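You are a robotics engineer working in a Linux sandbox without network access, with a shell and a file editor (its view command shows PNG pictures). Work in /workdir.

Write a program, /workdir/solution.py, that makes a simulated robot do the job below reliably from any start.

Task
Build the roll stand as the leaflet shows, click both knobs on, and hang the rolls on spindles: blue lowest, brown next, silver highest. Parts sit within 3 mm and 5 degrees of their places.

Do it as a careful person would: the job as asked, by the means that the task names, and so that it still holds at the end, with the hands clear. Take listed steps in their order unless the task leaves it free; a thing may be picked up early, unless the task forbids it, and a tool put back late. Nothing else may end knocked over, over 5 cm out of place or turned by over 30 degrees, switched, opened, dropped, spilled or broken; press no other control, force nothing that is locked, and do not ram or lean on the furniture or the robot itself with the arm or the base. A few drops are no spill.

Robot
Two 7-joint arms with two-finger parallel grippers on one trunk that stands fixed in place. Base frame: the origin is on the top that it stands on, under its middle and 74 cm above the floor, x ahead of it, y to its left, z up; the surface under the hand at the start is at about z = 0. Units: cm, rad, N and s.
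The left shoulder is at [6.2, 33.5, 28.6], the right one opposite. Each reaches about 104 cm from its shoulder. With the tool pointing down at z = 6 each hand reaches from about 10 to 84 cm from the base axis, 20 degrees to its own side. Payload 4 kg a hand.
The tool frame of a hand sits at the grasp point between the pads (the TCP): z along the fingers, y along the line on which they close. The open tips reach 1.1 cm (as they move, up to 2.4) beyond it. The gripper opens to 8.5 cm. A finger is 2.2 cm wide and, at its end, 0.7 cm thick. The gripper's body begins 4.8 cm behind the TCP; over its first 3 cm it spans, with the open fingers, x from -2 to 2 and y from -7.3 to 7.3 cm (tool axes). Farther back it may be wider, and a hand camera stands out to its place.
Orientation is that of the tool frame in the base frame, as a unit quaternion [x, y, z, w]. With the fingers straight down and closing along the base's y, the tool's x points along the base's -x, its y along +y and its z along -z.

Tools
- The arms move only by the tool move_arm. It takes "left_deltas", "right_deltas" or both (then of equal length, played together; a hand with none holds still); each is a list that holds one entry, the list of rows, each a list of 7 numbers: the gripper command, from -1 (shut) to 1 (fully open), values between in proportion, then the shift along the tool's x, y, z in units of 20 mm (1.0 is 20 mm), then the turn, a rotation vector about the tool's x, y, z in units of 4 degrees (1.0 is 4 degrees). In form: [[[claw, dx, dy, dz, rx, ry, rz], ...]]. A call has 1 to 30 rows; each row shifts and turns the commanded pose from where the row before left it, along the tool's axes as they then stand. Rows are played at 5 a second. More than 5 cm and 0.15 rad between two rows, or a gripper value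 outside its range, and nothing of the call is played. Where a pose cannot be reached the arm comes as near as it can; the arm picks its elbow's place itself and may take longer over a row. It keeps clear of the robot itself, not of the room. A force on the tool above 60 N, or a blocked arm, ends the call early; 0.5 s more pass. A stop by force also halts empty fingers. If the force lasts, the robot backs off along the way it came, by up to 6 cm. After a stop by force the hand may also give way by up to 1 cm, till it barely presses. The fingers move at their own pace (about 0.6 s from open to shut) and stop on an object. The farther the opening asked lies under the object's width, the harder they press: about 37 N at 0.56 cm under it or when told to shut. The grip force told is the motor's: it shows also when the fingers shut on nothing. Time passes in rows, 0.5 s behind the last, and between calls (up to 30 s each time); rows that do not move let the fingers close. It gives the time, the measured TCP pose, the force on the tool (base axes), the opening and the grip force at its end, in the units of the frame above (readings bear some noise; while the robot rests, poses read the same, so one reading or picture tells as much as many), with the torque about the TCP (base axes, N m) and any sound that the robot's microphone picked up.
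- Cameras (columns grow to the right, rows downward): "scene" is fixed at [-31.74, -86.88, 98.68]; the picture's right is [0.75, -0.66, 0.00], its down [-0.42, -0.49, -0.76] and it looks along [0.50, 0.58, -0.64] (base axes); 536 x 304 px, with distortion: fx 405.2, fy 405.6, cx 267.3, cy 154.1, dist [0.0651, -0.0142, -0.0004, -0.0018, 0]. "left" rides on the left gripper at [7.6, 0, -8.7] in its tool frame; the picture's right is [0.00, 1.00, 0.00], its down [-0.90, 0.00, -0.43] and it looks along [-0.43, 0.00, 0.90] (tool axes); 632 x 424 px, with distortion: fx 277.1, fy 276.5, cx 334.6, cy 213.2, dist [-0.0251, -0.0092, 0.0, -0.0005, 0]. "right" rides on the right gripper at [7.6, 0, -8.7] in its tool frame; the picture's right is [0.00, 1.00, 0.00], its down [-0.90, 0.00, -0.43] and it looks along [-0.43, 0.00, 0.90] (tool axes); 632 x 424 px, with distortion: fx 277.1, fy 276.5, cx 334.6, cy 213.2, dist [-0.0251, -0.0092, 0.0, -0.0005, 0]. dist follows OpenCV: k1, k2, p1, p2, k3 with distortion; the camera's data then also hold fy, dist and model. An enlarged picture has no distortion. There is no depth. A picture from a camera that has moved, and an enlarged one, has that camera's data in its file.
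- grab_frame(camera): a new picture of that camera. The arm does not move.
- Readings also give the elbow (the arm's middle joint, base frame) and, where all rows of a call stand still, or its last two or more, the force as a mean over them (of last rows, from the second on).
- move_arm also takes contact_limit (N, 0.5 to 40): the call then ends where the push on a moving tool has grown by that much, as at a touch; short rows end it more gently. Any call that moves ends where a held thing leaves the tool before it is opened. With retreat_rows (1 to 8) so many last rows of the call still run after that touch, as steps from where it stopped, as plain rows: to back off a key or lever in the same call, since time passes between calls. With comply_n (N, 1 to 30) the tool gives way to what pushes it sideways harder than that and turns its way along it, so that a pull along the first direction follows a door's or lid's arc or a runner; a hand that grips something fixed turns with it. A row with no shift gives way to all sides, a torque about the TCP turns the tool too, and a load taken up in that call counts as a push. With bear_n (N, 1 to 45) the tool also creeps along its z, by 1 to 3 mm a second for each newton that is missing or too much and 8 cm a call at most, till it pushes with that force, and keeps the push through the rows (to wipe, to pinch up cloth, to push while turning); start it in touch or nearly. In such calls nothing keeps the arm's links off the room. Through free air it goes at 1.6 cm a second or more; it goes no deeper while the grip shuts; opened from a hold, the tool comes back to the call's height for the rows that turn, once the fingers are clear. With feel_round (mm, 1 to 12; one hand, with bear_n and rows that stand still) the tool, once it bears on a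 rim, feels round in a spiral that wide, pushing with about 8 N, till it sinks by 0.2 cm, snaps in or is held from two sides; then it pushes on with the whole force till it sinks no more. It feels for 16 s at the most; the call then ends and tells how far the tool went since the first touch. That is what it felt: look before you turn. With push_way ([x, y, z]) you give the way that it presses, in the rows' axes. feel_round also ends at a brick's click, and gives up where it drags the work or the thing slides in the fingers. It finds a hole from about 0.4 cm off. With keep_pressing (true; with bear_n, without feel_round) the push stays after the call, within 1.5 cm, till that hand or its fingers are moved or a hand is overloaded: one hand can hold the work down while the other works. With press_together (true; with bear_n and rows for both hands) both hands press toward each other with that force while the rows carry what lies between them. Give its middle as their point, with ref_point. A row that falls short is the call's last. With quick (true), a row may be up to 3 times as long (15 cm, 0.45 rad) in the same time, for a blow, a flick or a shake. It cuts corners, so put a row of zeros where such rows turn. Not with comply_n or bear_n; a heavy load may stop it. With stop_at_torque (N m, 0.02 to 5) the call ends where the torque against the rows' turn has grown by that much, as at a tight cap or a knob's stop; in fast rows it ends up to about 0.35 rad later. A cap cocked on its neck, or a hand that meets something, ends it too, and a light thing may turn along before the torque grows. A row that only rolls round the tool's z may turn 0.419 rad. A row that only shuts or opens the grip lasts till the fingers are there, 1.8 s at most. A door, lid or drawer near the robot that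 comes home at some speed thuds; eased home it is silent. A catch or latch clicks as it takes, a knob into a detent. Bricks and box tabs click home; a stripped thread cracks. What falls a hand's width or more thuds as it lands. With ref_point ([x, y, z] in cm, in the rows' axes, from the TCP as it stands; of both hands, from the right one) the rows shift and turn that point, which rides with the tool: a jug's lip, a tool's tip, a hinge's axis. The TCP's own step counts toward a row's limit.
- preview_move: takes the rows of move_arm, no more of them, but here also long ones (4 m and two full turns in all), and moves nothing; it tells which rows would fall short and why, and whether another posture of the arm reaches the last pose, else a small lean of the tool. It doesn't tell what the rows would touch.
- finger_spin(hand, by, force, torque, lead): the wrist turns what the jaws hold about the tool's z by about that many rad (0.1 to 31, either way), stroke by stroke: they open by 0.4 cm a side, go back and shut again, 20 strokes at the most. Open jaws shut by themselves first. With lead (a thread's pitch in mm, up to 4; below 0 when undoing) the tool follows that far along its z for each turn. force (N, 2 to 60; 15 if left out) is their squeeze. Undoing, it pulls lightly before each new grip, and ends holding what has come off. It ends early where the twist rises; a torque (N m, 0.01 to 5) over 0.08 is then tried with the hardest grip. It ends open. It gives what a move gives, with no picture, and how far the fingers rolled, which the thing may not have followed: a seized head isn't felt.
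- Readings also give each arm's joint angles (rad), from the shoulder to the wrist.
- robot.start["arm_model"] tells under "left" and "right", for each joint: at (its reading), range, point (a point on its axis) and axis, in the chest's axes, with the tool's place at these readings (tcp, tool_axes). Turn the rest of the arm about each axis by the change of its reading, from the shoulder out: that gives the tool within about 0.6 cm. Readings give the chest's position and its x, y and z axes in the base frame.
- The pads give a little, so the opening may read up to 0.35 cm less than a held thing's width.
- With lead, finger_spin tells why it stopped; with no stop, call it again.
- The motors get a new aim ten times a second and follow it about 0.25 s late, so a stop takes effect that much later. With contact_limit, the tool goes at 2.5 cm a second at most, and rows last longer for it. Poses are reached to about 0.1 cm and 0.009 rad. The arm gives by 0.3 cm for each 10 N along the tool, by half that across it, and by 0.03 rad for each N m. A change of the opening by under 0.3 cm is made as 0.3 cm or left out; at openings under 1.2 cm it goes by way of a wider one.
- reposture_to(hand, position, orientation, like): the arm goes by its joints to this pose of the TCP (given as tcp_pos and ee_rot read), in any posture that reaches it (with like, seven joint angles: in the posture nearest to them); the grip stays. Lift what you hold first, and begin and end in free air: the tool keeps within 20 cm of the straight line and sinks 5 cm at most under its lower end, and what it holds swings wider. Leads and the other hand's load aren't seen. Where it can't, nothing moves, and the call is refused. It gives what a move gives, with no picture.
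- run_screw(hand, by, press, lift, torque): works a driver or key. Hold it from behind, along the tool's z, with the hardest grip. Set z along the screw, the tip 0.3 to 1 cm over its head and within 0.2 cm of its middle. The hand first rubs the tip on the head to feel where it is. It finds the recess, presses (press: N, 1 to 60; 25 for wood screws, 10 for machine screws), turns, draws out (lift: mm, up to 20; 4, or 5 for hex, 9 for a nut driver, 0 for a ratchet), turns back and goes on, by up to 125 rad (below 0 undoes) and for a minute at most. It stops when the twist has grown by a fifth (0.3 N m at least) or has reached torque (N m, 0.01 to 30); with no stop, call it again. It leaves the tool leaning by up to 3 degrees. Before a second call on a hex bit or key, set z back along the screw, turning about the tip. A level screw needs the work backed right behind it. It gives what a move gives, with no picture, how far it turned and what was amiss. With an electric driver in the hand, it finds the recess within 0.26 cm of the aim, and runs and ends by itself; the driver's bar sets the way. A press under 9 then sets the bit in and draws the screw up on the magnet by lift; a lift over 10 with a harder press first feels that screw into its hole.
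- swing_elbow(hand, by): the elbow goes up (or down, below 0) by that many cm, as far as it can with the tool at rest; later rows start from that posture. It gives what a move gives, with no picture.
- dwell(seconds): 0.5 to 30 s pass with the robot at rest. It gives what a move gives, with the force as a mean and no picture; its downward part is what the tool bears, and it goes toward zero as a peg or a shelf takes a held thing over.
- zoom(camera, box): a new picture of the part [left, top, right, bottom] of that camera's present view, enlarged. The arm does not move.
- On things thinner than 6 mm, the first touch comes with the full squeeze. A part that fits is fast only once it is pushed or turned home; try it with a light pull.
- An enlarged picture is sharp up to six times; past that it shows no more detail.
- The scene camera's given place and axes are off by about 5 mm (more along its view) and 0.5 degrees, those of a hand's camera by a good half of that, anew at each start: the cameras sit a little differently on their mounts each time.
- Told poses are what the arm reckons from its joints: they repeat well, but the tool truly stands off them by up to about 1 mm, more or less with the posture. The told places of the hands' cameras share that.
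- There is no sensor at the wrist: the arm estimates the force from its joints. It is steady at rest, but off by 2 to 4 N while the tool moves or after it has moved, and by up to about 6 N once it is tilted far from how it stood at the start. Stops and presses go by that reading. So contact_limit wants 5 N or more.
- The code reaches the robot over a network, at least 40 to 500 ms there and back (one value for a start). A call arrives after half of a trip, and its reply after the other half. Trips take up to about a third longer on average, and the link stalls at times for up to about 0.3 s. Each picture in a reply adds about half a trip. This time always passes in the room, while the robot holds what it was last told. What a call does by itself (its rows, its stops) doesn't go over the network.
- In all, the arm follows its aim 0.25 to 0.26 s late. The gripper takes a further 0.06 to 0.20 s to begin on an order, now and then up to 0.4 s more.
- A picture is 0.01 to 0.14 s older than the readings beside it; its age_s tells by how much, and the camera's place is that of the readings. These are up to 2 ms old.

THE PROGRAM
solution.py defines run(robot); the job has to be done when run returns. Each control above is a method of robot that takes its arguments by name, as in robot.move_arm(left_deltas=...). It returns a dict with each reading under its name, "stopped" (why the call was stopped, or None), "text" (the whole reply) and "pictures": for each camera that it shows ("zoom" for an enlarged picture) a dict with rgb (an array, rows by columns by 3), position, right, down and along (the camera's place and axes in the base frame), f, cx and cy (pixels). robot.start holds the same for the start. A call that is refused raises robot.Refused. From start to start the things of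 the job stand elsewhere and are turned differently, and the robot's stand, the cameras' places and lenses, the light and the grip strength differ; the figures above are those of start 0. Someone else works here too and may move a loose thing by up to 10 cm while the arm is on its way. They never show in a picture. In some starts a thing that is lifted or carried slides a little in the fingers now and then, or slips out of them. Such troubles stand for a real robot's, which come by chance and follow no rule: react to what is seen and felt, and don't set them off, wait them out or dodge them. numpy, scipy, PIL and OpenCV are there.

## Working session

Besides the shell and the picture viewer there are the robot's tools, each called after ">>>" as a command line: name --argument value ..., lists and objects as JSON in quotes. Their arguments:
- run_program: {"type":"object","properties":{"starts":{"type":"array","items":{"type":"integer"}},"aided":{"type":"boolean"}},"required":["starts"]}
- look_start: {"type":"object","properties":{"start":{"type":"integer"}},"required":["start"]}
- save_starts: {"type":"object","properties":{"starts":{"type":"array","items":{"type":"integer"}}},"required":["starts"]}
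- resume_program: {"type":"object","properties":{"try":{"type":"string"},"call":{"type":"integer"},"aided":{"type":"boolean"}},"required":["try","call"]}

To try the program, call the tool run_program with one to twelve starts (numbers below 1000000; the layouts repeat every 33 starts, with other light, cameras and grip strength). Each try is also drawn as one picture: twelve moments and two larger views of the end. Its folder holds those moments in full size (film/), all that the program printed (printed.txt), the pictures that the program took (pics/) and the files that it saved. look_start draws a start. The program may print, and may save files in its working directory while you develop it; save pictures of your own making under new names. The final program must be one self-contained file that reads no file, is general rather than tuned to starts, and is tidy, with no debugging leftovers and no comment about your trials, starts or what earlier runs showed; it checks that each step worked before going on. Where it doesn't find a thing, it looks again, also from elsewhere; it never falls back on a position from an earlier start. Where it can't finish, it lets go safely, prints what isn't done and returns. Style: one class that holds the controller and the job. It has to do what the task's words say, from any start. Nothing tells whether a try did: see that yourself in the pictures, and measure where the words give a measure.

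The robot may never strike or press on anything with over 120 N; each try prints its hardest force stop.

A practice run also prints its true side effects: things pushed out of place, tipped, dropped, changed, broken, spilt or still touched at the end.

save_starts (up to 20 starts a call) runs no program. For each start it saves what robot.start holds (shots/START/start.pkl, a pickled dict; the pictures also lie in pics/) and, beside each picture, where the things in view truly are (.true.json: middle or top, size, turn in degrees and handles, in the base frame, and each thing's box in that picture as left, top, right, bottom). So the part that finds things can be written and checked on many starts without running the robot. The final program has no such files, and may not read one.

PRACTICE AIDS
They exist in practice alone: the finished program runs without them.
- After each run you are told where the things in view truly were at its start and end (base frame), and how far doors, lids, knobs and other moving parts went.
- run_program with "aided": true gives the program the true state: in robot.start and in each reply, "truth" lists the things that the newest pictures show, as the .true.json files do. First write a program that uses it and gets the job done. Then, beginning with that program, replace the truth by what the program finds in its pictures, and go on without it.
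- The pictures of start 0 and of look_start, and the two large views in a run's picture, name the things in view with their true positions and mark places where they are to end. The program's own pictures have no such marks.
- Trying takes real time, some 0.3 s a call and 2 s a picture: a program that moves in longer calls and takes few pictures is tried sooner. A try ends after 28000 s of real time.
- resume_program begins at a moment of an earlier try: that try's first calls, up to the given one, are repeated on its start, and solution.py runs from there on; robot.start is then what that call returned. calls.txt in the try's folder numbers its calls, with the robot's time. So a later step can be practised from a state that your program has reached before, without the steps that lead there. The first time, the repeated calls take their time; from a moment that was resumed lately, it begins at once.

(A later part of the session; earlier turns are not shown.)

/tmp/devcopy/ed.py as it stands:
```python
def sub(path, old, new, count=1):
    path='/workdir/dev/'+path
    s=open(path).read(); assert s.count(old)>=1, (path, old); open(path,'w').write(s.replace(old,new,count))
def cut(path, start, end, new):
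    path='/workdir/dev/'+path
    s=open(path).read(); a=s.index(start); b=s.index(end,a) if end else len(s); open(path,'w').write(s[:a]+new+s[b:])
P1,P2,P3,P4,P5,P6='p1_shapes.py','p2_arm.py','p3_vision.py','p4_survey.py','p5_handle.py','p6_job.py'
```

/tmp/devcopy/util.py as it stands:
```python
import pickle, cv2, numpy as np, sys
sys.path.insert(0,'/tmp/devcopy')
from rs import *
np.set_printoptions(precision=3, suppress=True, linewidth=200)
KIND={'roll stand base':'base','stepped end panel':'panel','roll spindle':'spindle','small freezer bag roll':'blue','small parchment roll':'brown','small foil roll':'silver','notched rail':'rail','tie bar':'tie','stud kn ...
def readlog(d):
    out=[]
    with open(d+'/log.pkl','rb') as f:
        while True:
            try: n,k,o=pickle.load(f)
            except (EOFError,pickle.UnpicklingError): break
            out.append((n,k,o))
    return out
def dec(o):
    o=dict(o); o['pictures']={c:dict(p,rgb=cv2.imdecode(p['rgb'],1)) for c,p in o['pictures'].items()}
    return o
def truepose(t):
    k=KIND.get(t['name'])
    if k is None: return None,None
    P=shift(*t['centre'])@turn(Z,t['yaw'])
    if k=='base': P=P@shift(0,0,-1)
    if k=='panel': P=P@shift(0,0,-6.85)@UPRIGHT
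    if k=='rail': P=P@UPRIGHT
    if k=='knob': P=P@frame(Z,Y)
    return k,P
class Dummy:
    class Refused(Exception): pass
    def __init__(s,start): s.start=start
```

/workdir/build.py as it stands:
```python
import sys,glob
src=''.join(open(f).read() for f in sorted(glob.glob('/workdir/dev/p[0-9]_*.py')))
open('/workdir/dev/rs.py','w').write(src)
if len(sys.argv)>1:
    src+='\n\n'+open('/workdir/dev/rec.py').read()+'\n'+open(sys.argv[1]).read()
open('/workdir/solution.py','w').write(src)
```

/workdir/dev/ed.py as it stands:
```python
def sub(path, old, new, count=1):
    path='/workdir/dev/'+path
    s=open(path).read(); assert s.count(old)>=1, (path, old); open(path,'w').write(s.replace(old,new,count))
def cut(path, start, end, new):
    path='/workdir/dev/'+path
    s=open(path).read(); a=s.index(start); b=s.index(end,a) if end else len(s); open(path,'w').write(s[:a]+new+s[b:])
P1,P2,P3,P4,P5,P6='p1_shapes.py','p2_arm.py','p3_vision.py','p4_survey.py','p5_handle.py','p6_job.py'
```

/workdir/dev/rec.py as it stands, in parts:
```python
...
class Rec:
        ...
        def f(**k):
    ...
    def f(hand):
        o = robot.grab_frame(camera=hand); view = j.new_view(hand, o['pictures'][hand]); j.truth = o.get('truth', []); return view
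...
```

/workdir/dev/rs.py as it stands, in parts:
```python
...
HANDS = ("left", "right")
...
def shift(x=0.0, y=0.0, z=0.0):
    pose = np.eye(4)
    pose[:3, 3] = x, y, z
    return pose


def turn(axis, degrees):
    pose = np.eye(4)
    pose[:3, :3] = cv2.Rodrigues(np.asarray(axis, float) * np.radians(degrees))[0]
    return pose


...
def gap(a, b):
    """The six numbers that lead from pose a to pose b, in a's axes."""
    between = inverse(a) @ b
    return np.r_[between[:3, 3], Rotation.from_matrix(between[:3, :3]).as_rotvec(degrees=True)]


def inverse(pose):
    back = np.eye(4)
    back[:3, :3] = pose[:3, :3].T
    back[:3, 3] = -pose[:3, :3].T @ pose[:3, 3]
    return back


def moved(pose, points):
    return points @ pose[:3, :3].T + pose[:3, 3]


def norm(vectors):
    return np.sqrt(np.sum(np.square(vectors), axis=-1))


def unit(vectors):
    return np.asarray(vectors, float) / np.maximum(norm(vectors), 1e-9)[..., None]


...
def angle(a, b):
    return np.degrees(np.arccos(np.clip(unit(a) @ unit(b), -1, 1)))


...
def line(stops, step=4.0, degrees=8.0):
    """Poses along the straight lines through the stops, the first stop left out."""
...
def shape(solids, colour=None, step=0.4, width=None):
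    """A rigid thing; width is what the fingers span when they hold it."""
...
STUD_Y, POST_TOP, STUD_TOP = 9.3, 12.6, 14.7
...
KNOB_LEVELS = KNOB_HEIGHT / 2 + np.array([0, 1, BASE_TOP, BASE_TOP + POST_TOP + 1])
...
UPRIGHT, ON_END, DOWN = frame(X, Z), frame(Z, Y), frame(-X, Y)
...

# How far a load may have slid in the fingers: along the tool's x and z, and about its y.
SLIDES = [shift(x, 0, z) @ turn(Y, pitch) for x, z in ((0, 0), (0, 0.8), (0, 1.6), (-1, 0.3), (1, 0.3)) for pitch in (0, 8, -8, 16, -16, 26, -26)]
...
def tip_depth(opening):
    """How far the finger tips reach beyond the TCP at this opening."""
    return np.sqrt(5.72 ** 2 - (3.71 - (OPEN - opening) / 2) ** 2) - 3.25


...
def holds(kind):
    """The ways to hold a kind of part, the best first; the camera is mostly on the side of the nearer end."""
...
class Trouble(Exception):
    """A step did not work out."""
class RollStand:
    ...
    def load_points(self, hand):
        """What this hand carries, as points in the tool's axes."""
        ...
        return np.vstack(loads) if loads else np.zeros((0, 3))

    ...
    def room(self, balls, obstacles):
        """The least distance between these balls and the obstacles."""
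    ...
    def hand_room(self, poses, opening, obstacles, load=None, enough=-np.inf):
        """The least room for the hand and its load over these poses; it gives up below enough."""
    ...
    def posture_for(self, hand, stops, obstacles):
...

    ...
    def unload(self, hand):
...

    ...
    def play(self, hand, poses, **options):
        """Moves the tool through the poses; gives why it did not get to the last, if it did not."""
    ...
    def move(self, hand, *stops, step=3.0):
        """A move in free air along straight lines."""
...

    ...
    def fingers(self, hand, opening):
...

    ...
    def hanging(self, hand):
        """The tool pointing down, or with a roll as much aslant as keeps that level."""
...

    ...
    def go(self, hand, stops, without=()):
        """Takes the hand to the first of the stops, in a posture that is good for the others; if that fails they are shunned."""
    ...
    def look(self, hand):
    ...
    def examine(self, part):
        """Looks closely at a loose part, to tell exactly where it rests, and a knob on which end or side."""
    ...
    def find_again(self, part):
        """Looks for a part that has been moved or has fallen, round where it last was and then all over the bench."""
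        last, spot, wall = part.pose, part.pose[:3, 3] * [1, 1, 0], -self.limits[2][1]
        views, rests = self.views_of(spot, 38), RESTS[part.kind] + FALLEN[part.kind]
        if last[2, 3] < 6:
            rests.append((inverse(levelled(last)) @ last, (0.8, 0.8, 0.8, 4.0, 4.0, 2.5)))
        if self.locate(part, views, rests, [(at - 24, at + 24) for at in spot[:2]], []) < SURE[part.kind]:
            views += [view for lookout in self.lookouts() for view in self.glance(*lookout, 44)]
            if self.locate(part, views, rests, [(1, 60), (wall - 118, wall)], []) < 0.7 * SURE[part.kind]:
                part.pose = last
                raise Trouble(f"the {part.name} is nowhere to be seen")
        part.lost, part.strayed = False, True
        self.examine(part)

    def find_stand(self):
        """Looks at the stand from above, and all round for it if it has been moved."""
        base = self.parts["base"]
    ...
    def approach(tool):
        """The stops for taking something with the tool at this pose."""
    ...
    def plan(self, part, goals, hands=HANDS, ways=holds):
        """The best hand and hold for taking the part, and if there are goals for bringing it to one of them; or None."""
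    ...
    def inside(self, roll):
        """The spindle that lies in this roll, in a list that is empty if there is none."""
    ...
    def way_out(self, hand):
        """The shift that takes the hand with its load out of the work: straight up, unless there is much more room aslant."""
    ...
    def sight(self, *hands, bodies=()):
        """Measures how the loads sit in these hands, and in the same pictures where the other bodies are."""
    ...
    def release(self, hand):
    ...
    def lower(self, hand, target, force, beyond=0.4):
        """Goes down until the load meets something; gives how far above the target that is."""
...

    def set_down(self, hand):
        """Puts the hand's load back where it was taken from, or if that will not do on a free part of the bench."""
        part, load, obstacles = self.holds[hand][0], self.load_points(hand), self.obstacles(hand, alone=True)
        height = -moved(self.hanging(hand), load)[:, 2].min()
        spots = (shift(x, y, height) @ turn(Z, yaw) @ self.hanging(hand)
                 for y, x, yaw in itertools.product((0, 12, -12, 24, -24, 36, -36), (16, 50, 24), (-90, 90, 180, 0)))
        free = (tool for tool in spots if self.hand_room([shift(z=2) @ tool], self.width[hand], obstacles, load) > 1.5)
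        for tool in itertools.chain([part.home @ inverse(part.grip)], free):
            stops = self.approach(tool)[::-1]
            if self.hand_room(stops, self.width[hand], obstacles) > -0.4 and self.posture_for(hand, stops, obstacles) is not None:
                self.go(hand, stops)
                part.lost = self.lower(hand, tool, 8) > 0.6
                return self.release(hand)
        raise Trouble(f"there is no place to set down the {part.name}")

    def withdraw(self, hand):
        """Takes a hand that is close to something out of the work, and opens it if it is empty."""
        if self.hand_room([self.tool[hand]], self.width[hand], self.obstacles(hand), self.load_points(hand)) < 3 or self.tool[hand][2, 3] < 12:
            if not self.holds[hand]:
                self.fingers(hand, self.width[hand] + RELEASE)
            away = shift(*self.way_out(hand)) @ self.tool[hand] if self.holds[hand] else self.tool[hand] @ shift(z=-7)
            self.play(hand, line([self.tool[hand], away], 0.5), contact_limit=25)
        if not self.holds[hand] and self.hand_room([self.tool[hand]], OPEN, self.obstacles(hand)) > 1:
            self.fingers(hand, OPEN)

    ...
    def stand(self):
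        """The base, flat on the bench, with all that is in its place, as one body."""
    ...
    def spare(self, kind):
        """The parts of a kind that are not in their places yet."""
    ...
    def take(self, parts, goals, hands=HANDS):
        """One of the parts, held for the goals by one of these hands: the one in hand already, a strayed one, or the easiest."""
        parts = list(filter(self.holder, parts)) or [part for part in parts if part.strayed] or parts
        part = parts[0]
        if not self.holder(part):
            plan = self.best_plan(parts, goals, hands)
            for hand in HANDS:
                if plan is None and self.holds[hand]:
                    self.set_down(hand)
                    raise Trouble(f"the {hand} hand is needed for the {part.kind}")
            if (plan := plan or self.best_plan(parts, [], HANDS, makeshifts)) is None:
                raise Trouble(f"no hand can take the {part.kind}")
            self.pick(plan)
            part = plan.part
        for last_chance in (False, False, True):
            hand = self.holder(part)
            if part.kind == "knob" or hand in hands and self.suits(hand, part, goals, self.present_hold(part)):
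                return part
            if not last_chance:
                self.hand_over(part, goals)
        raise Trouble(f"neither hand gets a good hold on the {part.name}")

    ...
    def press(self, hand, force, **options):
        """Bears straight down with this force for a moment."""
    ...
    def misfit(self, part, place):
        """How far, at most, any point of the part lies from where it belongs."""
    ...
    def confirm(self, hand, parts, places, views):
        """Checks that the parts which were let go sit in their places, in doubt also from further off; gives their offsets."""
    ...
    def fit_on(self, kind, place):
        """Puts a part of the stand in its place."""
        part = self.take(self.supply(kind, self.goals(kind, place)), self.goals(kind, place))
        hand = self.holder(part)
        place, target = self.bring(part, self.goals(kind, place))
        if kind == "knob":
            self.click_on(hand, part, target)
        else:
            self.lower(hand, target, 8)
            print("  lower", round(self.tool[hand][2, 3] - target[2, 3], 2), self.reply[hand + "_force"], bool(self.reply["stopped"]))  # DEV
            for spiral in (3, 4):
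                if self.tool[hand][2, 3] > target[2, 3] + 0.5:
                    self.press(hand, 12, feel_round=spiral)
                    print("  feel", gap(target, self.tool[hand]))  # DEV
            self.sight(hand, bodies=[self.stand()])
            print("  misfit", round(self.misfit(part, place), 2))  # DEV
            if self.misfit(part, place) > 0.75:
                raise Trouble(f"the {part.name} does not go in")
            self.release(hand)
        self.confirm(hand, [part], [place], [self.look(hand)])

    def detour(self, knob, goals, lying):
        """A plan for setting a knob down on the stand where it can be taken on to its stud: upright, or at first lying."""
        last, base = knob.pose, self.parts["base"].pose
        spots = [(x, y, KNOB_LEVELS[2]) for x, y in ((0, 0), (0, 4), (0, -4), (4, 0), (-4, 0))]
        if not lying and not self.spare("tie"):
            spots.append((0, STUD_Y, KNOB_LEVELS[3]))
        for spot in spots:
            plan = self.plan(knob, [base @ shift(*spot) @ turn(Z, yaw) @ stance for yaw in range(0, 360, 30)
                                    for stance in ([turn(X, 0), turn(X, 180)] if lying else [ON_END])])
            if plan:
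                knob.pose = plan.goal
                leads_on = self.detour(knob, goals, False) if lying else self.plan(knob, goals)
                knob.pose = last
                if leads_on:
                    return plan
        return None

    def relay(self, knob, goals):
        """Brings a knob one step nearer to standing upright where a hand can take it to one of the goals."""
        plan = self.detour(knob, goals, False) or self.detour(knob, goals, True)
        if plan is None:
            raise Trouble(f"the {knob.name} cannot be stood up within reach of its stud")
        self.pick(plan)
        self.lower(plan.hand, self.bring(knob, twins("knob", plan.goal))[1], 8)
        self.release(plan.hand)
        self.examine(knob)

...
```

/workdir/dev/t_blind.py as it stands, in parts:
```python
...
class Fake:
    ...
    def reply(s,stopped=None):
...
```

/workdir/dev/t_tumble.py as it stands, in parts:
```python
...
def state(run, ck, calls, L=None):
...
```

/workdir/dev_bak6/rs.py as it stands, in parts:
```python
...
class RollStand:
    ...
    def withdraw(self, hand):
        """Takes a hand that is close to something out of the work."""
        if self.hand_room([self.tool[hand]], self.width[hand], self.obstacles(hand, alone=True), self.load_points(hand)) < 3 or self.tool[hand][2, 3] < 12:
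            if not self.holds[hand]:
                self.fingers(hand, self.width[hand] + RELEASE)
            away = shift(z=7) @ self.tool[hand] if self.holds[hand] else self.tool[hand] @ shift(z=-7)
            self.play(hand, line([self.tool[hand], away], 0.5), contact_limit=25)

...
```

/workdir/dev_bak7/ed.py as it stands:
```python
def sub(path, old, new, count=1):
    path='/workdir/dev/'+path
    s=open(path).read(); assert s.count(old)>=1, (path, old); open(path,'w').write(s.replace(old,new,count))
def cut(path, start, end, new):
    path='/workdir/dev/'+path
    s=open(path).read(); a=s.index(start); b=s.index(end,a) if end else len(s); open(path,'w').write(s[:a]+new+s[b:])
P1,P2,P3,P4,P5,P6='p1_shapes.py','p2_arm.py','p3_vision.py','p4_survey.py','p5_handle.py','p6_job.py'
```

```bash
cd /workdir; cut -c1-190 runs/025_start171/verbose.txt | sed -n 17,150p; head -12 /tmp/top.txt
```

```text
 examine silver 2 [0.41] [14.44 47.59  1.75] [-0.19  0.98 -0.  ]
 examine blue 2 [0.75] [31.39 48.3   3.74] [-0.04  0.99  0.1 ]
 examine brown 2 [0.68] [38.59 56.63  4.04] [-0.    1.    0.01]
 examine knob 1 2 [0.54 0.39 0.25 0.33 0.32 0.25 0.34 0.32 0.32 0.37 0.31 0.28 0.27 0.27] [  7.38 -17.13   1.09] [ 0. -0.  1.]
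  bore 0.95 1.11  bore 0.76 1.15 examine knob 2 2 [0.47 0.29 0.29 0.29 0.32 0.32 0.32 0.3  0.3  0.32 0.29 0.2  0.22 0.29] [ 15.17 -14.46   1.03] [ 0.   -0.01  1.  ]
  bore 0.95 1.08  bore 0.95 1.15# 41
facing [1.3 8.  0.9 0.5 1.1 1.1 5.5 2.1 6.8] [8.  1.5 0.5 0.9 2.  1.1 5.7 2.2 6.9]
# 41 panel
panel left 1.35 102.4
 pick panel 1 left [ 0.08 -0.09 -0.02 -0.34 -0.1  -0.17] 0.4 78
  hand [-0.02 -0.04 -0.01  0.21  0.12] 0.51
  hand [-0.   -0.04 -0.01  0.08 -0.02] 0.33 [ 0.09 -0.05  0.03 -0.06 -0.14] 0.57
  stand 0.55
  hand [-0.   -0.04 -0.01  0.11 -0.03] 0.41 [-0.03  0.03  0.02 -0.03  0.09] 0.54
  stand 0.54
  lower 0.05 [2.1, -0.4, 0.6] True
  hand [-0.   -0.04 -0.01  0.09 -0.09] 0.42 [-0.01 -0.03  0.05 -0.04 -0.1 ] 0.62
  misfit 0.09
  confirm panel 1 0.34 0.07 [ 0.03  0.02  0.02 -0.02  0.19 -0.03]
# 64 panel
panel right 1.54 168.5
 pick panel 1 right [ 0.13  0.13  0.01 -0.01  0.03  0.11] 0.33 79
  hand [ 0.1   0.06 -0.11  0.17 -0.07] 0.34
  hand [ 0.1   0.06 -0.11 -0.04 -0.09] 0.36 [-0.11  0.01  0.08  0.03  0.06] 0.59
  stand 0.55
  hand [ 0.1   0.06 -0.12 -0.03 -0.07] 0.40 [-0.    0.02  0.08 -0.03  0.  ] 0.58
  stand 0.53
  lower 1.06 [-0.1, -0.5, 2.2] True
  feel [-0.18  0.1  -0.09  0.15  1.4  -0.21]
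  hand [ 0.13  0.06 -0.13 -1.35 -0.02] 0.40 [ 0.    0.02  0.06 -0.02  0.08] 0.59
  misfit 0.16
  confirm panel 1 0.34 0.12 [ 0.08  0.02 -0.07 -0.11 -0.02  0.06]
# 87 panel
panel left 0.69 211.8
 pick panel 2 left [ 0.11 -0.11 -0.06 -0.44 -0.16 -0.1 ] 0.44 78
  hand [ 0.   -0.04 -0.03  0.24  0.02] 0.54
  hand [ 0.01 -0.04 -0.03  0.13 -0.05] 0.36 [ 0.14 -0.04 -0.01 -0.11 -0.16] 0.68
  stand 0.55
  hand [ 0.01 -0.04 -0.03  0.15 -0.04] 0.41 [-0.04 -0.01  0.   -0.09 -0.06] 0.65
  stand 0.55
  lower 0.96 [1.0, 0.4, -2.1] True
  feel [ 0.12 -0.   -0.03 -0.16 -0.41  0.28]
  hand [-0.01 -0.04 -0.04  0.75 -0.21] 0.45 [-0.06 -0.02  0.03 -0.09  0.15] 0.65
  misfit 0.14
  confirm panel 2 0.35 0.15 [-0.14  0.03  0.04  0.08  0.04 -0.1 ]
# 110 rail
rail left 0.57 256.1
 pick rail left [ 0.1   0.22 -0.04  0.08  0.07 -0.25] 0.69 55
  hand [ 0.   -0.03 -0.01 -0.11 -0.37] 0.70
  hand [ 0.02 -0.02  0.11 -0.17 -0.32] 0.68 [-0.06 -0.01 -0.08 -0.08  0.06] 0.55
  stand 0.48
  hand [ 0.02 -0.03  0.06 -0.65 -0.24] 0.66 [-0.    0.04 -0.04 -0.1  -0.03] 0.57
  stand 0.50
  lower -0.07 [1.3, -0.2, -1.3] True
  hand [ 0.04 -0.02  0.2  -0.84 -0.26] 0.75 [-0.05 -0.01 -0.03 -0.07 -0.04] 0.48
  misfit 0.26
  confirm rail 0.78 0.29 [ 0.03 -0.26  0.01 -0.23  0.09  0.07]
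# 135 tie
tie right 0.66 289.0
 pick tie right [ 0.07 -0.02  0.01  0.01  0.2   0.04] 0.76 67
  hand [-0.01  0.06 -0.03  0.28  0.06] 0.71
  hand [-0.01  0.05  0.03  0.68  0.11] 0.63 [-0.06  0.05 -0.01  0.06  0.25] 0.50
  stand 0.38
  hand [-0.02  0.05  0.03  0.85  0.13] 0.59 [ 0.02 -0.    0.07  0.02  0.05] 0.48
  stand 0.35
  lower 0.58 [-1.6, -0.2, 0.4] True
  feel [ 0.02 -0.6   0.06 -0.49  2.61  0.47]
  hand [ 0.03  0.05  0.02 -1.33  0.27] 0.57 [-0.04 -0.22  0.12  0.21 -0.21] 0.44
  misfit 1.02
Trouble: the tie does not go in.
  hand [ 0.07  0.05  0.15 -1.61  0.22] 0.64
stand 0.4 [ 0.18  0.16 -0.27 -0.12 -0.23  0.22]
  hand [-0.06  0.   -0.19  0.01 -0.07] 0.60 [-0.16 -0.12 -0.08  0.06 -0.38] 0.21
  stand 0.09
  hand [-0.06 -0.   -0.17  0.22 -0.03] 0.59 [0.02 0.13 0.12 0.03 0.31] 0.20
  stand 0.08
  lower -0.34 [-1.1, 0.1, 0.5] False
  hand [-0.04 -0.01 -0.14 -0.07 -0.04] 0.60 [ 0.04 -0.02 -0.04  0.21 -0.35] 0.19
  misfit 0.32
  confirm tie 0.07 0.75 [ 0.1  -0.48 -0.04 -0.03  0.13 -1.12]
  confirm tie 0.03 0.67 [-0.02  0.46  0.47 -0.16 -0.02  0.03]
Trouble: the tie does not sit in its place.
stand 0.36 [ 0.08 -0.14 -0.02 -0.28 -0.12  0.11]
tie 0.49 [27.9 14.1 11.5]
 examine tie 2 [0.54] [27.92 14.15 11.3 ] [-0.99  0.12  0.01]
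FOUND 201 tie [27.92 14.15 11.3 ] [-0.99  0.12  0.01] [([27.9, 14.0, 11.2], -7.0, 27)]
tie left 0.85 411.2
 pick tie left [-0.13 -0.01 -0.03 -0.05 -0.16 -0.06] 0.55 56
  hand [ 0.09 -0.08  0.25  0.38 -0.26] 0.54
  hand [ 0.08 -0.08  0.19  0.02 -0.29] 0.65 [-0.09  0.32 -0.16 -0.21 -0.13] 0.43
  stand 0.15
  hand [ 0.09 -0.08  0.2   0.03 -0.31] 0.64 [-0.06  0.45 -0.08 -0.37 -0.1 ] 0.40
  stand 0.15
  hand [ 0.09 -0.07  0.23  0.33 -0.37] 0.62 [ 0.03  0.01 -0.14 -0.36 -0.06] 0.41
  stand 0.16
  lower -0.39 [-0.2, 0.5, -0.7] False
  hand [ 0.08 -0.07  0.23  0.29 -0.36] 0.63 [-0.04  0.12 -0.43 -0.38 -0.03] 0.45
  misfit 0.22
  confirm tie 0.08 0.82 [-0.27  0.72  0.15 -0.   -0.12 -0.18]
  confirm tie 0.04 0.67 [ 0.14  0.25 -0.58 -0.07 -0.03 -0.15]
Trouble: the tie does not sit in its place.
stand 0.4 [-0.05 -1.56 -0.09  0.1  -0.34  0.09]
tie 0.45 [27.7 12.7 12.1]
 examine tie 2 [0.43] [27.66 12.64 12.06] [-0.99  0.12 -0.01]
FOUND 247 tie [27.66 12.64 12.06] [-0.99  0.12 -0.01] [([27.7, 12.6, 12.2], -7.0, 45)]
tie left 1.35 472.5
 pick tie left [ 0.18  0.11  0.14  0.   -0.47 -0.17] 0.4 56
  hand [ 0.01 -0.07  0.07  0.03  0.03] 0.40
  hand [ 0.01 -0.07  0.06  0.01  0.02] 0.37 [ 0.08  0.15  0.15  0.11 -0.36] 0.24
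  stand 0.09
  hand [ 0.01 -0.07  0.07  0.18 -0.  ] 0.39 [-0.01 -0.16  0.03  0.04  0.32] 0.19
  stand 0.09
  lower -0.31 [1.4, 0.2, -2.0] False
  hand [ 0.01 -0.07  0.09  0.12 -0.05] 0.40 [ 0.01 -0.08 -0.15  0.01 -0.13] 0.20
  misfit 0.38
  confirm tie 0.17 0.38 [-0.21 -0.23 -0.16 -0.05 -0.33 -0.33]
  confirm tie 0.06 0.45 [-0.27 -0.19 -0.16  0.06 -0.47  0.25]
Trouble: the tie does not sit in its place.
stand 0.4 [-0.14 -0.03  0.03 -0.17 -0.51  0.33]
tie 0.6 [27.1 24.2  7.4]
 examine tie 2 [0.28] [26.6  24.77  6.55] [-0.99  0.11 -0.01]
FOUND 288 tie [26.6  24.77  6.55] [-0.99  0.11 -0.01] [([27.8, 12.6, 12.1], -6.0, 45)]
tie left 4.48 531.8
 pick tie left [ 0.01 -0.33 -0.31 -0.25  0.34 -0.29] 0.57 47
  hand [-0.05 -0.07  0.29 -1.35 -0.18] 0.68
  meet [34. 16. 25.] 45 45 170
 pick tie right [-0.14 -0.91  0.43  0.    0.72 -0.37] 0.35 58
Trouble: the right hand has no proper hold on the tie (0.0).
  hand [ 0.81 -0.04  0.33  1.9  -0.37] 0.38 SLID
stand 0.47 [-0.07  0.13 -0.13  0.44  0.37 -0.06]
  meet [34. 16. 25.] 45 45 -170
 pick tie right [-0.09  0.42  0.57  0.08 -1.24  1.73] 0.36 62
  hand [-0.09  0.05  0.1  -1.87  0.19] 0.31
  hand [-0.08  0.04  0.14 -1.97  0.12] 0.33 [ 0.02  0.49 -0.17  0.07  0.15] 0.26
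  PID USER      PR  NI    VIRT    RES    SHR S  %CPU  %MEM     TIME+ COMMAND
  440 root      20   0   41500  25116   5568 S   4.8   0.6   4:06.62 python3.13
    1 root      10 -10   68688  16212  10076 S   0.0   0.4   1:28.11 process_a+
    2 root      20   0       0      0      0 S   0.0   0.0   0:00.01 kthreadd
    3 root      20   0       0      0      0 S   0.0   0.0   0:00.00 pool_work+
    4 root       0 -20       0      0      0 I   0.0   0.0   0:00.00 kworker/R+
    5 root       0 -20       0      0      0 I   0.0   0.0   0:00.00 kworker/R+
    6 root       0 -20       0      0      0 I   0.0   0.0   0:00.00 kworker/R+
  PID USER      PR  NI    VIRT    RES    SHR S  %CPU  %MEM     TIME+ COMMAND
 4184 root      20   0       0      0      0 I   4.9   0.0   0:56.64 kdamond.0
    1 root      10 -10   68816  16248  10076 S   0.0   0.4   1:28.84 process_a+
    2 root      20   0       0      0      0 S   0.0   0.0   0:00.01 kthreadd
```

View /workdir/runs/025_start171/film.png

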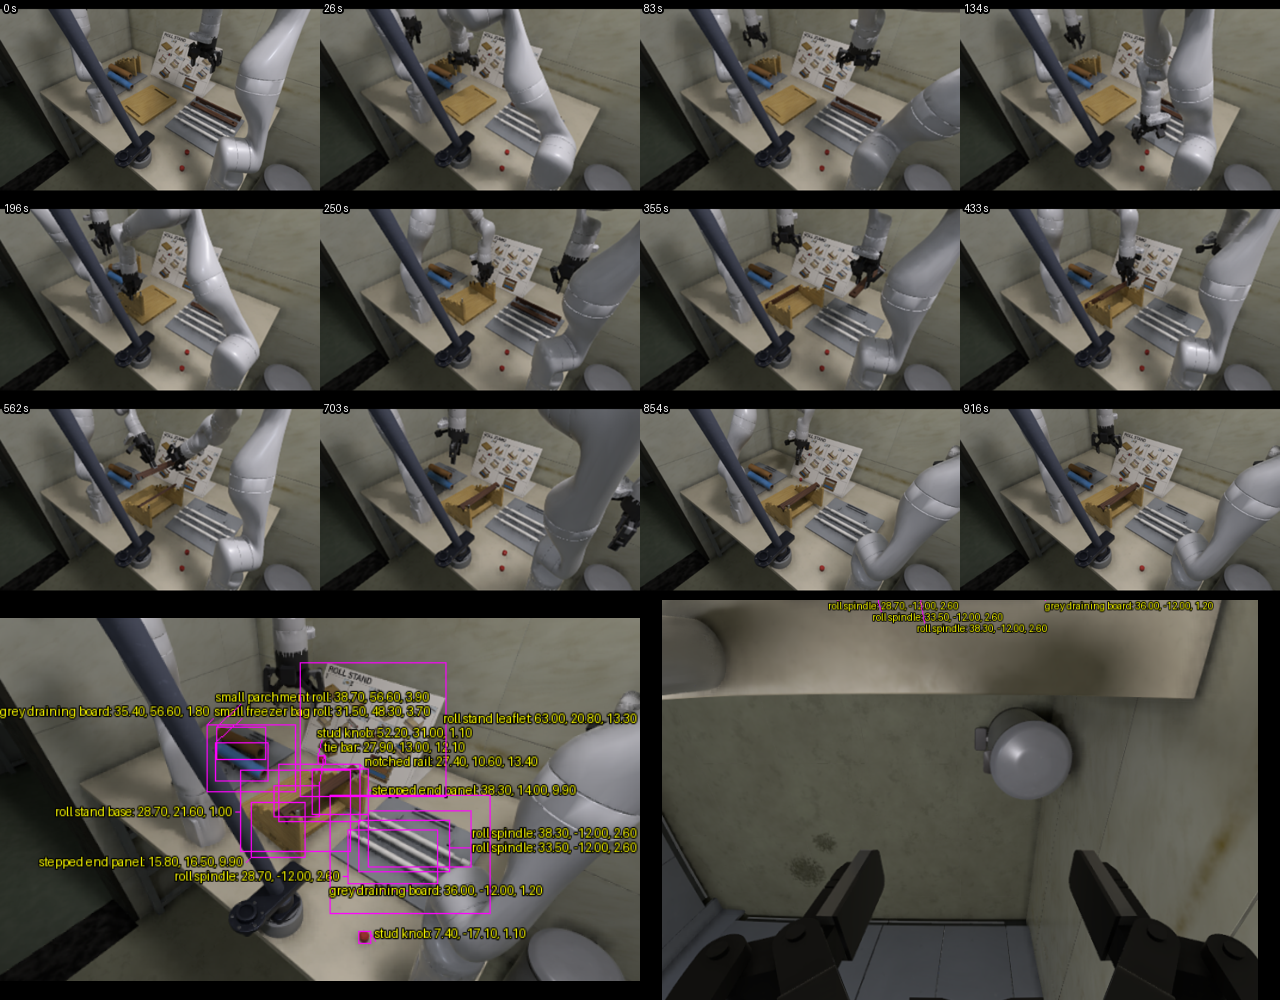

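```bash
cd /workdir/dev; cat calls.py | head -20; python3 calls.py 025_start171 146 164 | cut -c1-260
```

```text
from util import *
d=sys.argv[1]; a,b=int(sys.argv[2]),int(sys.argv[3])
L=readlog('/workdir/runs/'+d)
for i,(n,k,o) in list(enumerate(L))[a:b]:
    if isinstance(o,str): print(i,n,'REFUSED',o[:200]); continue
    if n=='grab_frame': print(i,'pic',k['camera']); continue
    h='left' if 'left_deltas' in k or k.get('hand')=='left' else 'right'
    rows=np.array(k[h+'_deltas'][0]) if n=='move_arm' else np.zeros((0,7))
    opt={x:y for x,y in k.items() if 'deltas' not in x and n=='move_arm'}
    print(i,n[:4],h[0],len(rows),'g%.2f'%((rows[-1,0]+1)*4.25) if len(rows) else '',(rows[:,1:4].sum(0)*2).round(2),opt or '','t',o['t'],o[h+'_tcp_pos'],'F',o[h+'_force'],'w',o[h+'_grip_width'],o[h+'_grasp_force'],(o['stopped'] or '')[:70],o.get('heard',''))
146 move r 5 g0.00 [-0.02 -0.02 -9.94]  t 306.7 [43.62, -7.48, 20.87] F [0.2, 0.7, -1.4] w 2.81 38.7  
147 move r 15 g0.00 [28.32 -2.8  -1.07]  t 310.3 [23.18, 13.03, 21.59] F [-0.2, -0.2, -0.9] w 2.81 38.9  
148 pic right
149 move r 2 g0.00 [-0.02 -0.2   2.24]  t 311.5 [23.21, 12.82, 19.37] F [0.7, -0.2, 0.0] w 2.81 39.0  
150 move r 1 g0.00 [0.01 0.   0.02]  t 312.3 [23.21, 12.79, 19.33] F [0.4, -0.3, 0.0] w 2.81 39.0  
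151 pic right
152 move r 1 g0.00 [ 0.03  0.04 -0.02]  t 313.3 [23.14, 12.86, 19.31] F [0.4, -0.3, -0.4] w 2.81 39.0  
153 move r 1 g0.00 [-0.05 -0.03 -0.04]  t 314.1 [23.21, 12.78, 19.45] F [0.9, 0.5, -0.7] w 2.81 38.5  
154 move r 1 g0.00 [0.03 0.05 0.1 ]  t 314.8 [23.17, 12.94, 19.33] F [-0.1, 0.2, -0.9] w 2.81 38.4  
155 move r 12 g0.00 [ 0.03 -0.11  2.98] {'contact_limit': 8} t 317.6 [23.28, 12.78, 17.33] F [-1.6, -0.2, 0.4] w 2.81 38.7 stopped in row 11 (right hand): the force on the tool changed by as mu 
156 move r 3 g0.00 [0. 0. 0.] {'bear_n': 12, 'push_way': [0.02615496089748395, 0.0027204357494440704, 0.9996541988356696], 'feel_round': 3} t 335.0 [23.11, 12.23, 16.69] F [0.6, 4.3, 6.9] w 2.81 38.7  
157 pic right
158 move l 1 g8.50 [0. 0. 0.]  t 336.6 [44.08, 42.27, 29.99] F [1.6, -0.1, -1.6] w 8.53 0.1  
159 move r 15 g0.00 [ 2.7  -5.92 -2.57] {'contact_limit': 25} t 340.4 [19.91, 6.38, 18.84] F [1.6, 0.9, -2.1] w 2.81 39.4  
160 move r 11 g0.00 [-15.15 -21.24 -11.51]  t 343.3 [33.87, -16.06, 29.95] F [-0.7, 1.5, -0.6] w 2.81 38.8  
161 move l 17 g8.50 [-27.51  18.15  -1.82]  t 347.4 [33.8, 3.84, 42.18] F [2.3, -0.2, -0.8] w 8.53 0.1  
162 pic right
163 pic left
```

```bash
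cd /workdir; grep -h -A14 "^tie \(left\|right\)" runs/0{1,2}*/verbose.txt | grep -E "^tie|lower|feel|misfit|confirm tie" | cut -c1-110 | awk '/^tie/{printf "\n"}{printf "%s |",$0}' | cut -c1-230 | head -40; cut -c1-150 runs/025_start172/verbose.txt | sed -n '/# .* knob/,$p' | cut -c1-170 | head -70
```

```text
tie right 0.5 379.0 |  lower -0.02 [-0.9, 0.3, 7.5] False |  misfit 0.14 |  confirm tie 0.53 0.13 [-0.02 -0.01 -0.1  -0.03 -0.12  0.01] |
tie right 0.26 279.6 |  lower -0.06 [-0.2, 0.3, 1.7] True |  misfit 0.11 |  confirm tie 0.58 0.1 [-0.05 -0.06  0.02 -0.13 -0.1   0.12] |
tie right 0.21 243.3 |  lower -0.06 [-1.2, -1.9, 3.7] False |  misfit 0.3 |  confirm tie 0.69 0.15 [-0.01 -0.02 -0.14 -0.09  0.02  0.07] |
tie right 0.38 246.9 |  lower 0.0 [-0.9, -0.3, 2.0] True |  misfit 0.15 |  confirm tie 0.67 0.15 [ 0.11 -0.   -0.08  0.01  0.1   0.02] |
tie right 0.62 256.8 |  lower -0.05 [1.0, 0.8, 0.3] True |  misfit 0.21 |  confirm tie 0.66 0.14 [-0.    0.08 -0.07  0.21  0.15  0.06] |
tie right 0.51 261.8 |  lower -0.04 [0.1, -0.5, 1.7] True |  misfit 0.31 |  confirm tie 0.69 0.13 [-0.1   0.01 -0.04  0.2  -0.15  0.09] |
tie right 0.41 358.0 |
tie 0.39 [25.  -8.4  7.8] |
tie 0.38 [25.  -8.5  7.8] |
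tie right 1.11 502.8 |  lower -0.03 [-0.4, 0.5, 6.5] False |  misfit 0.14 |  confirm tie 0.67 0.11 [ 0.02  0.04 -0.08 -0.01  0.09  0.02] |
tie right 0.66 289.0 |  lower 0.58 [-1.6, -0.2, 0.4] True |  feel [ 0.02 -0.6   0.06 -0.49  2.61  0.47] |  misfit 1.02 |
tie left 0.85 411.2 |  lower -0.39 [-0.2, 0.5, -0.7] False |  misfit 0.22 |  confirm tie 0.08 0.82 [-0.27  0.72  0.15 -0.   -0.12 -0.18] |  confirm tie 0.04 0.67 [ 0.14  0.25 -0.58 -0.07 -0.03 -0.15] |
tie left 1.35 472.5 |  lower -0.31 [1.4, 0.2, -2.0] False |  misfit 0.38 |  confirm tie 0.17 0.38 [-0.21 -0.23 -0.16 -0.05 -0.33 -0.33] |  confirm tie 0.06 0.45 [-0.27 -0.19 -0.16  0.06 -0.47  0.25] |
tie 0.6 [27.1 24.2  7.4] |
tie left 4.48 531.8 |
tie right 0.32 248.6 |  lower -0.05 [-1.7, -1.1, 7.9] False |  misfit 0.19 |  confirm tie 0.52 0.1 [ 0.04 -0.02 -0.06 -0.04 -0.11  0.09] |
# 135 knob
knob left 1.07 275.7
 pick knob 2 left [ 0.04  0.03  0.05 -0.19  0.01 -0.01] 0.53 13
  hand [-0.06 -0.01 -0.05 -0.97 -0.  ] 0.39
  bore 0.82 0.69  hand [-0.03 -0.01 -0.09 -1.31  0.  ] 0.31 [ 0.02 -0.07  0.07 -0.08  0.  ] 0.43
  stand 0.38
  hand [ 0.01 -0.01 -0.13 -0.74 -0.  ] 0.27 [-0.08 -0.01  0.05  0.02  0.04] 0.41
  stand 0.39
  ([-0.03 -0.04] 1.19)  ([-0.02  0.01] 1.18)  ([ 0.09 -0.05] 1.27)  ([-0.16  0.08] 0.23)  push 0.19746191107039124 [-0.7, 1.7, 17.4] snap
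  confirm knob 2 0.46 0.19 [ 0.16 -0.11  0.   -0.05 -0.14  0.21]
# 172 knob
knob right 6.42 329.9
 pick knob 1 right [ 0.03  0.03 -0.01 -0.06 -0.14 -0.  ] 0.53 13
  hand [-0.12  0.06  0.13 -0.34  0.  ] 0.51
  bore 0.46 0.84DROP knob 185 [19.34  4.77 20.08] [-0.03  0.01  1.  ]
Trouble: the knob 1 slipped out of the right hand.
stand 0.33 [ 0.06  0.13  0.04  0.02  0.22 -0.06]
knob 1 0.34 [19.7  5.1  4. ]
 examine knob 1 2 [0.41 0.33 0.23 0.26 0.25 0.25 0.29 0.27 0.18 0.27 0.31 0.31 0.33 0.28] [19.54  4.77  3.07] [0. 0. 1.]
  bore 0.95 1.02  bore 0.95 1.13FOUND 205 knob 1 [19.54  4.77  3.05] [0. 0. 1.] [([19.5, 4.8, 3.1], 79.0, 0), ([15.1, -14.9, 16.6], -28.0, 0)]
knob right 11.27 395.1
 pick knob 1 right [ 0.05  0.06  0.01  0.16  0.07 -0.  ] 0.33 12
  hand [ 0.12  0.07 -0.31  0.8  -0.  ] 0.29
  bore 0.91 1.65Trouble: the knob 1 cannot be put in as it was held.
stand 0.33 [-0.02  0.01  0.09  0.11  0.18 -0.06]
knob right 11.67 441.0
 pick knob 1 right [ 0.03  0.03 -0.12  0.17 -0.02 -0.  ] 0.33 12
  hand [ 0.13  0.07 -0.23  0.36  0.  ] 0.28
  bore 0.91 1.49Trouble: the knob 1 cannot be put in as it was held.
stand 0.3 [ 0.05 -0.02  0.09  0.    0.13 -0.04]
knob right 11.7 510.5
 pick knob 1 right [ 0.02 -0.   -0.04  0.06  0.03  0.  ] 0.31 12
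  hand [ 0.1   0.07 -0.28  0.25  0.  ] 0.28
  bore 0.90 1.51Trouble: the knob 1 cannot be put in as it was held.
stand 0.32 [-0.04 -0.01  0.01 -0.07  0.22  0.08]
Trouble: the knob 1 cannot be stood up within reach of its stud.
stand 0.31 [-0.02  0.04 -0.01  0.03  0.2  -0.  ]
Trouble: the knob 1 cannot be stood up within reach of its stud.
stand 0.32 [ 0.03 -0.03  0.07  0.16  0.11  0.01]
Trouble: the knob 1 cannot be stood up within reach of its stud.
stand 0.29 [-0.01  0.02  0.02  0.09  0.2   0.01]
Trouble: the knob 1 cannot be stood up within reach of its stud.
Giving up: the knob could not be put in its place. Not in place: knob, silver, brown, blue.grep: runs/01*/verbose.txt: No such file or directory
```

```bash
cd /workdir/dev; python3 - <<'EOF'
from ed import *
sub(P5,'''            away = shift(*self.way_out(hand)) @ self.tool[hand] if self.holds[hand] else''','''            away = shift(z=7) @ self.tool[hand] if self.holds[hand] else''')
cut(P5,'    def set_down(self, hand):','    def withdraw','''    def free_places(self, hand, obstacles):
        """Tool poses for setting the load down where there is room: a knob on the base, the way it stood, and all else on the bench."""
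        part, load = self.holds[hand][0], self.load_points(hand)
        if part.kind == "knob":
            spots, tool = moved(self.parts["base"].pose, np.array(KNOB_SPOTS)), shift(*-part.home[:3, 3]) @ part.home @ inverse(part.grip)
        else:
            tool = self.hanging(hand)
            spots = [(x, y, -moved(tool, load)[:, 2].min()) for y in (0, 12, -12, 24, -24, 36, -36) for x in (16, 50, 24)]
        tools = (shift(*spot) @ turn(Z, yaw) @ tool for spot in spots for yaw in (-90, 90, 180, 0, 45, -45, 135, -135))
        return (tool for tool in tools if self.hand_room([shift(z=2) @ tool], self.width[hand], obstacles, load) > 1.5)

    def set_down(self, hand):
        """Puts the hand's load back where it was taken from, or in a free place if that will not do or it had strayed there."""
        part, obstacles = self.holds[hand][0], self.obstacles(hand, alone=True)
        home = [part.home @ inverse(part.grip)]
        for tool in itertools.chain([] if part.strayed else home, self.free_places(hand, obstacles), home):
            stops = self.approach(tool)[::-1]
            if self.hand_room(stops, self.width[hand], obstacles) > -0.4 and self.posture_for(hand, stops, obstacles) is not None:
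                self.go(hand, stops)
                part.lost = self.lower(hand, tool, 8) > 0.6 or part.strayed
                return self.release(hand)
        raise Trouble(f"there is no place to set down the {part.name}")

    def drags(self, part, obstacles):
        """Stops by which shut finger tips on the part's top can draw it to where there is more room, the best first."""
        balls = np.pad(moved(part.pose, part.shape.points), ((0, 0), (0, 1)))
        tops, rises = moved(part.pose, part.shape.skin[:, 0]), part.shape.skin[:, 1] @ part.pose[2, :3]
        tops = np.random.default_rng(len(self.shunned)).choice(tops[rises > rises.max() - 0.1], 6)
        middle, found = moved(part.pose, part.shape.middle), []
        for way in [(4 + part.shape.radius / 3) * turn(Z, yaw)[:3, 0] for yaw in range(0, 360, 30)]:
            rooms = [self.room(balls + np.r_[far * way + rise * Z, 0], obstacles) for far, rise in ((0.3, 0.4), (0.6, 0.4), (1, 0.4), (1, 1.5), (1, 5))]
            cost = norm(middle + way - self.parts["base"].pose[:3, 3]) / 15 - 4 * min(*rooms[:3], 0.2) - rooms[3] - rooms[4]
            for top, yaw, pitch, roll in itertools.product(tops, range(0, 360, 30), (0, 20, -20, 40, -40), (0, 20, -20)):
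                found.append((cost + np.hypot(pitch, roll) / 40 + norm(np.cross(top - middle, unit(way))) / 8, top, yaw, pitch, roll, way))
        for _, top, yaw, pitch, roll, way in heapq.nsmallest(3000, found, key=lambda item: item[0]):
            tool = shift(*top) @ turn(Z, yaw) @ turn(X, roll) @ turn(Y, pitch) @ DOWN @ shift(z=-tip_depth(0) - abs(pitch) / 40)
            stops = [tool @ shift(z=-7), tool, shift(*way) @ tool, shift(*way) @ tool @ shift(z=-7)]
            if self.hand_room(line(stops, 1.5), 0, obstacles, enough=0.1) > 0.1:
                yield stops

    def drag_clear(self, part):
        """Draws a part that no hand can take a little way out of its corner."""
        obstacles = self.obstacles(HANDS[0], [part], alone=True)
        for stops, hand in ((stops, hand) for stops in self.drags(part, obstacles) for hand in HANDS if not self.holds[hand]):
            if self.posture_for(hand, stops, obstacles) is not None:
                print("  drag", hand, stops[1][:3, 3], stops[2][:3, 3], round(angle(stops[1][:3, 2], -Z)))  # DEV
                self.fingers(hand, 0)
                self.go(hand, stops, [part])
                for each in [part] + self.inside(part):
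                    each.lost = True
                self.move(hand, stops[1] @ shift(z=-1.5))
                self.lower(hand, stops[1], 5, 0.8)
                way = line([self.tool[hand], stops[2] @ inverse(stops[1]) @ self.tool[hand]], 0.5)
                self.play(hand, way, bear_n=6, push_way=(-self.tool[hand][2, :3]).tolist())
                return self.move(hand, self.tool[hand] @ shift(z=-7))

''')
sub(P1,'''# How far a load may have slid''','''# Where on the base a knob can be set down on its way to a stud.
KNOB_SPOTS = [(x, y, KNOB_LEVELS[2]) for x, y in ((0, 0), (0, 4), (0, -4), (4, 0), (-4, 0))]

# How far a load may have slid''')
sub(P6,'''        spots = [(x, y, KNOB_LEVELS[2]) for x, y in ((0, 0), (0, 4), (0, -4), (4, 0), (-4, 0))]
        if not lying and not self.spare("tie"):
            spots.append((0, STUD_Y, KNOB_LEVELS[3]))
        for spot in spots:
''','''        for spot in KNOB_SPOTS + [(0, STUD_Y, KNOB_LEVELS[3])] * (not lying and not self.spare("tie")):
''')
sub(P6,'''                raise Trouble(f"no hand can take the {part.kind}")
''','''                self.drag_clear(part)
                raise Trouble(f"no hand could take the {part.name} where it lay")
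''')
sub(P6,'''            raise Trouble(f"the {knob.name} cannot be stood up within reach of its stud")
''','''            self.drag_clear(knob)
            raise Trouble(f"no hand could take the {knob.name} where it lay")
''')
cut(P6,'''            self.lower(hand, target, 8)
            print("  lower"''','''        self.confirm(hand, [part], [place], [self.look(hand)])''','''            self.slot_in(hand, part, place, target)
''')
sub(P6,'''    def detour(self''','''    def slot_in(self, hand, part, place, target):
        """Lowers the part into its place and lets go; a tie bar that has both studs in its holes may sink the rest by itself."""
        self.lower(hand, target, 8)
        print("  lower", round(self.tool[hand][2, 3] - target[2, 3], 2), self.reply[hand + "_force"], bool(self.reply["stopped"]))  # DEV
        for options in () if part.kind == "tie" else ({}, {"feel_round": 3}, {"feel_round": 4}):
            if self.tool[hand][2, 3] > target[2, 3] + 0.5:
                self.press(hand, 12 if options else 6, **options)
                print("  feel", options, gap(target, self.tool[hand]))  # DEV
        self.sight(hand, bodies=[self.stand()])
        print("  misfit", round(self.misfit(part, place), 2))  # DEV
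        if self.misfit(part, place) > (1.5 if part.kind == "tie" else 0.75):
            raise Trouble(f"the {part.name} does not go in")
        self.release(hand)

    def detour(self''')
sub(P4,'''        part.lost, part.strayed = False, True
        self.examine(part)
''','''        part.lost, part.strayed = False, True
        self.examine(part)
        points = moved(part.pose, part.shape.points)
        self.limits[1:] = [(normal, np.clip(np.min(points @ normal) - 0.1, offset - 2.5, offset)) for normal, offset in self.limits[1:]]
''')
sub(P4,'''        """Looks for a part that has been moved or has fallen, round where it last was and then all over the bench."""
''','''        """Looks for a part that has been moved or has fallen, round where it last was and then all over the bench.

        The walls and the leaflet are only reckoned with a margin, so they give way a little to a part that lies in it.
        """
''')
EOF
cd ..; python3 build.py dev/h_drop.py; cat > /tmp/d6.py <<'EOF'
import sys; sys.path.insert(0,'/workdir/dev')
from t_tumble import *
import glob
def last(run):
    ck=max(int(f.split('_')[-1][:-4]) for f in glob.glob(f'/workdir/runs/{run}/ck_*'))
    L=readlog('/workdir/runs/'+run); j,_=state(run,ck,[],L); return j
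for run,name,pose in (('024_start133','rail',pickle.load(open('/tmp/rail.pkl','rb'))),('025_start172','knob 1',shift(19.4,5.5,3.05)@ON_END),('025_start171','knob 2',shift(52.2,31,1.05)@ON_END)):
    j=last(run); p=j.parts[name]
    for h in HANDS: j.unload(h)
    p.pose=pose; p.lost=False; p.place=None
    points=moved(p.pose,p.shape.points)
    j.limits[1:] = [(normal, np.clip(np.min(points @ normal) - 0.1, offset - 2.5, offset)) for normal, offset in j.limits[1:]]
    t=time.time(); pl=j.plan(p,[]); print(run,'plan',pl and pl.cost,round(time.time()-t)); t=time.time()
    ob=j.obstacles('left',[p],alone=True); k=0
    for stops in j.drags(p,ob):
        ok=[h for h in HANDS if j.posture_for(h,stops,ob) is not None]
        print('  ',stops[1][:3,3],(stops[2]-stops[1])[:3,3],round(angle(stops[1][:3,2],-Z)),ok,round(time.time()-t)); k+=1
        if ok or k>5: break
EOF
cd dev; OMP_NUM_THREADS=1 python3 /tmp/d6.py
```

```text
024_start133 plan None 0
   [46.05  9.75  4.44] [0.   8.46 0.  ] 0 ['left', 'right'] 0
025_start172 plan None 1
   [20.51  3.75  6.74] [ 0.   -4.47  0.  ] 40 ['left', 'right'] 2
025_start171 plan 2.0394526581053993 0
   [52.35 30.91  4.54] [-3.87 -2.23  0.  ] 0 ['left'] 0
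```

```bash
cd /workdir/dev; python3 - <<'EOF'
from ed import *
sub(P5,'''            tool = shift(*top) @ turn(Z, yaw) @ turn(X, roll) @ turn(Y, pitch) @ DOWN @ shift(z=-tip_depth(0) - abs(pitch) / 40)
''','''            tool = shift(*top) @ turn(Z, yaw) @ turn(X, roll) @ turn(Y, pitch) @ DOWN
            tool = tool @ shift(*np.sign(tool[2, :3].round(2)) * [1.1, 0.7, tip_depth(0)])
''')
sub(P5,'(0, 20, -20, 40, -40), (0, 20, -20)):','(0, 20, -20, 40, -40), (0, 20, -20, 40, -40)):')
sub(P5,'heapq.nsmallest(3000,','heapq.nsmallest(5000,')
EOF
cd ..; python3 build.py dev/h_drop.py; cd dev; OMP_NUM_THREADS=1 python3 /tmp/d6.py; cat /tmp/top.txt | awk '$9>20' | head
```

```text
024_start133 plan None 0
   [46.05  9.75  4.44] [0.   8.46 0.  ] 0 ['left', 'right'] 1
025_start172 plan None 1
   [20.3   4.81  6.42] [ 0.   -4.47  0.  ] 40 ['left', 'right'] 2
025_start171 plan 2.0394526581053993 0
   [52.35 30.91  4.54] [-3.87 -2.23  0.  ] 0 ['left'] 1
 7825 agent     20   0  604552 225368  54420 R  99.2   5.5   2:46.07 python3.13
```

```bash
cd /workdir/dev; mkdir -p /tmp/bl && cp rs.py util.py t_blind.py /tmp/bl/ && head -8 util.py; cd /tmp/bl && sed -i 's#/workdir/dev#/tmp/bl#g' util.py && (OMP_NUM_THREADS=1 nohup nice -n 19 python3 t_blind.py 4 5 8 9 10 11 12 13 14 15 16 17 18 19 20 21 23 24 25 26 27 28 29 30 31 32 0 1 2 3 > /tmp/blind_all.txt 2>&1 &)
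```

```text
import pickle, cv2, numpy as np, sys
sys.path.insert(0,'/workdir/dev')
from rs import *
np.set_printoptions(precision=3, suppress=True, linewidth=200)
KIND={'roll stand base':'base','stepped end panel':'panel','roll spindle':'spindle','small freezer bag roll':'blue','small parchment roll':'brown','small foil roll':'silver','notched rail':'rail','tie bar':'tie','stud knob':'knob'}
def readlog(d):
    out=[]
    with open(d+'/log.pkl','rb') as f:
```

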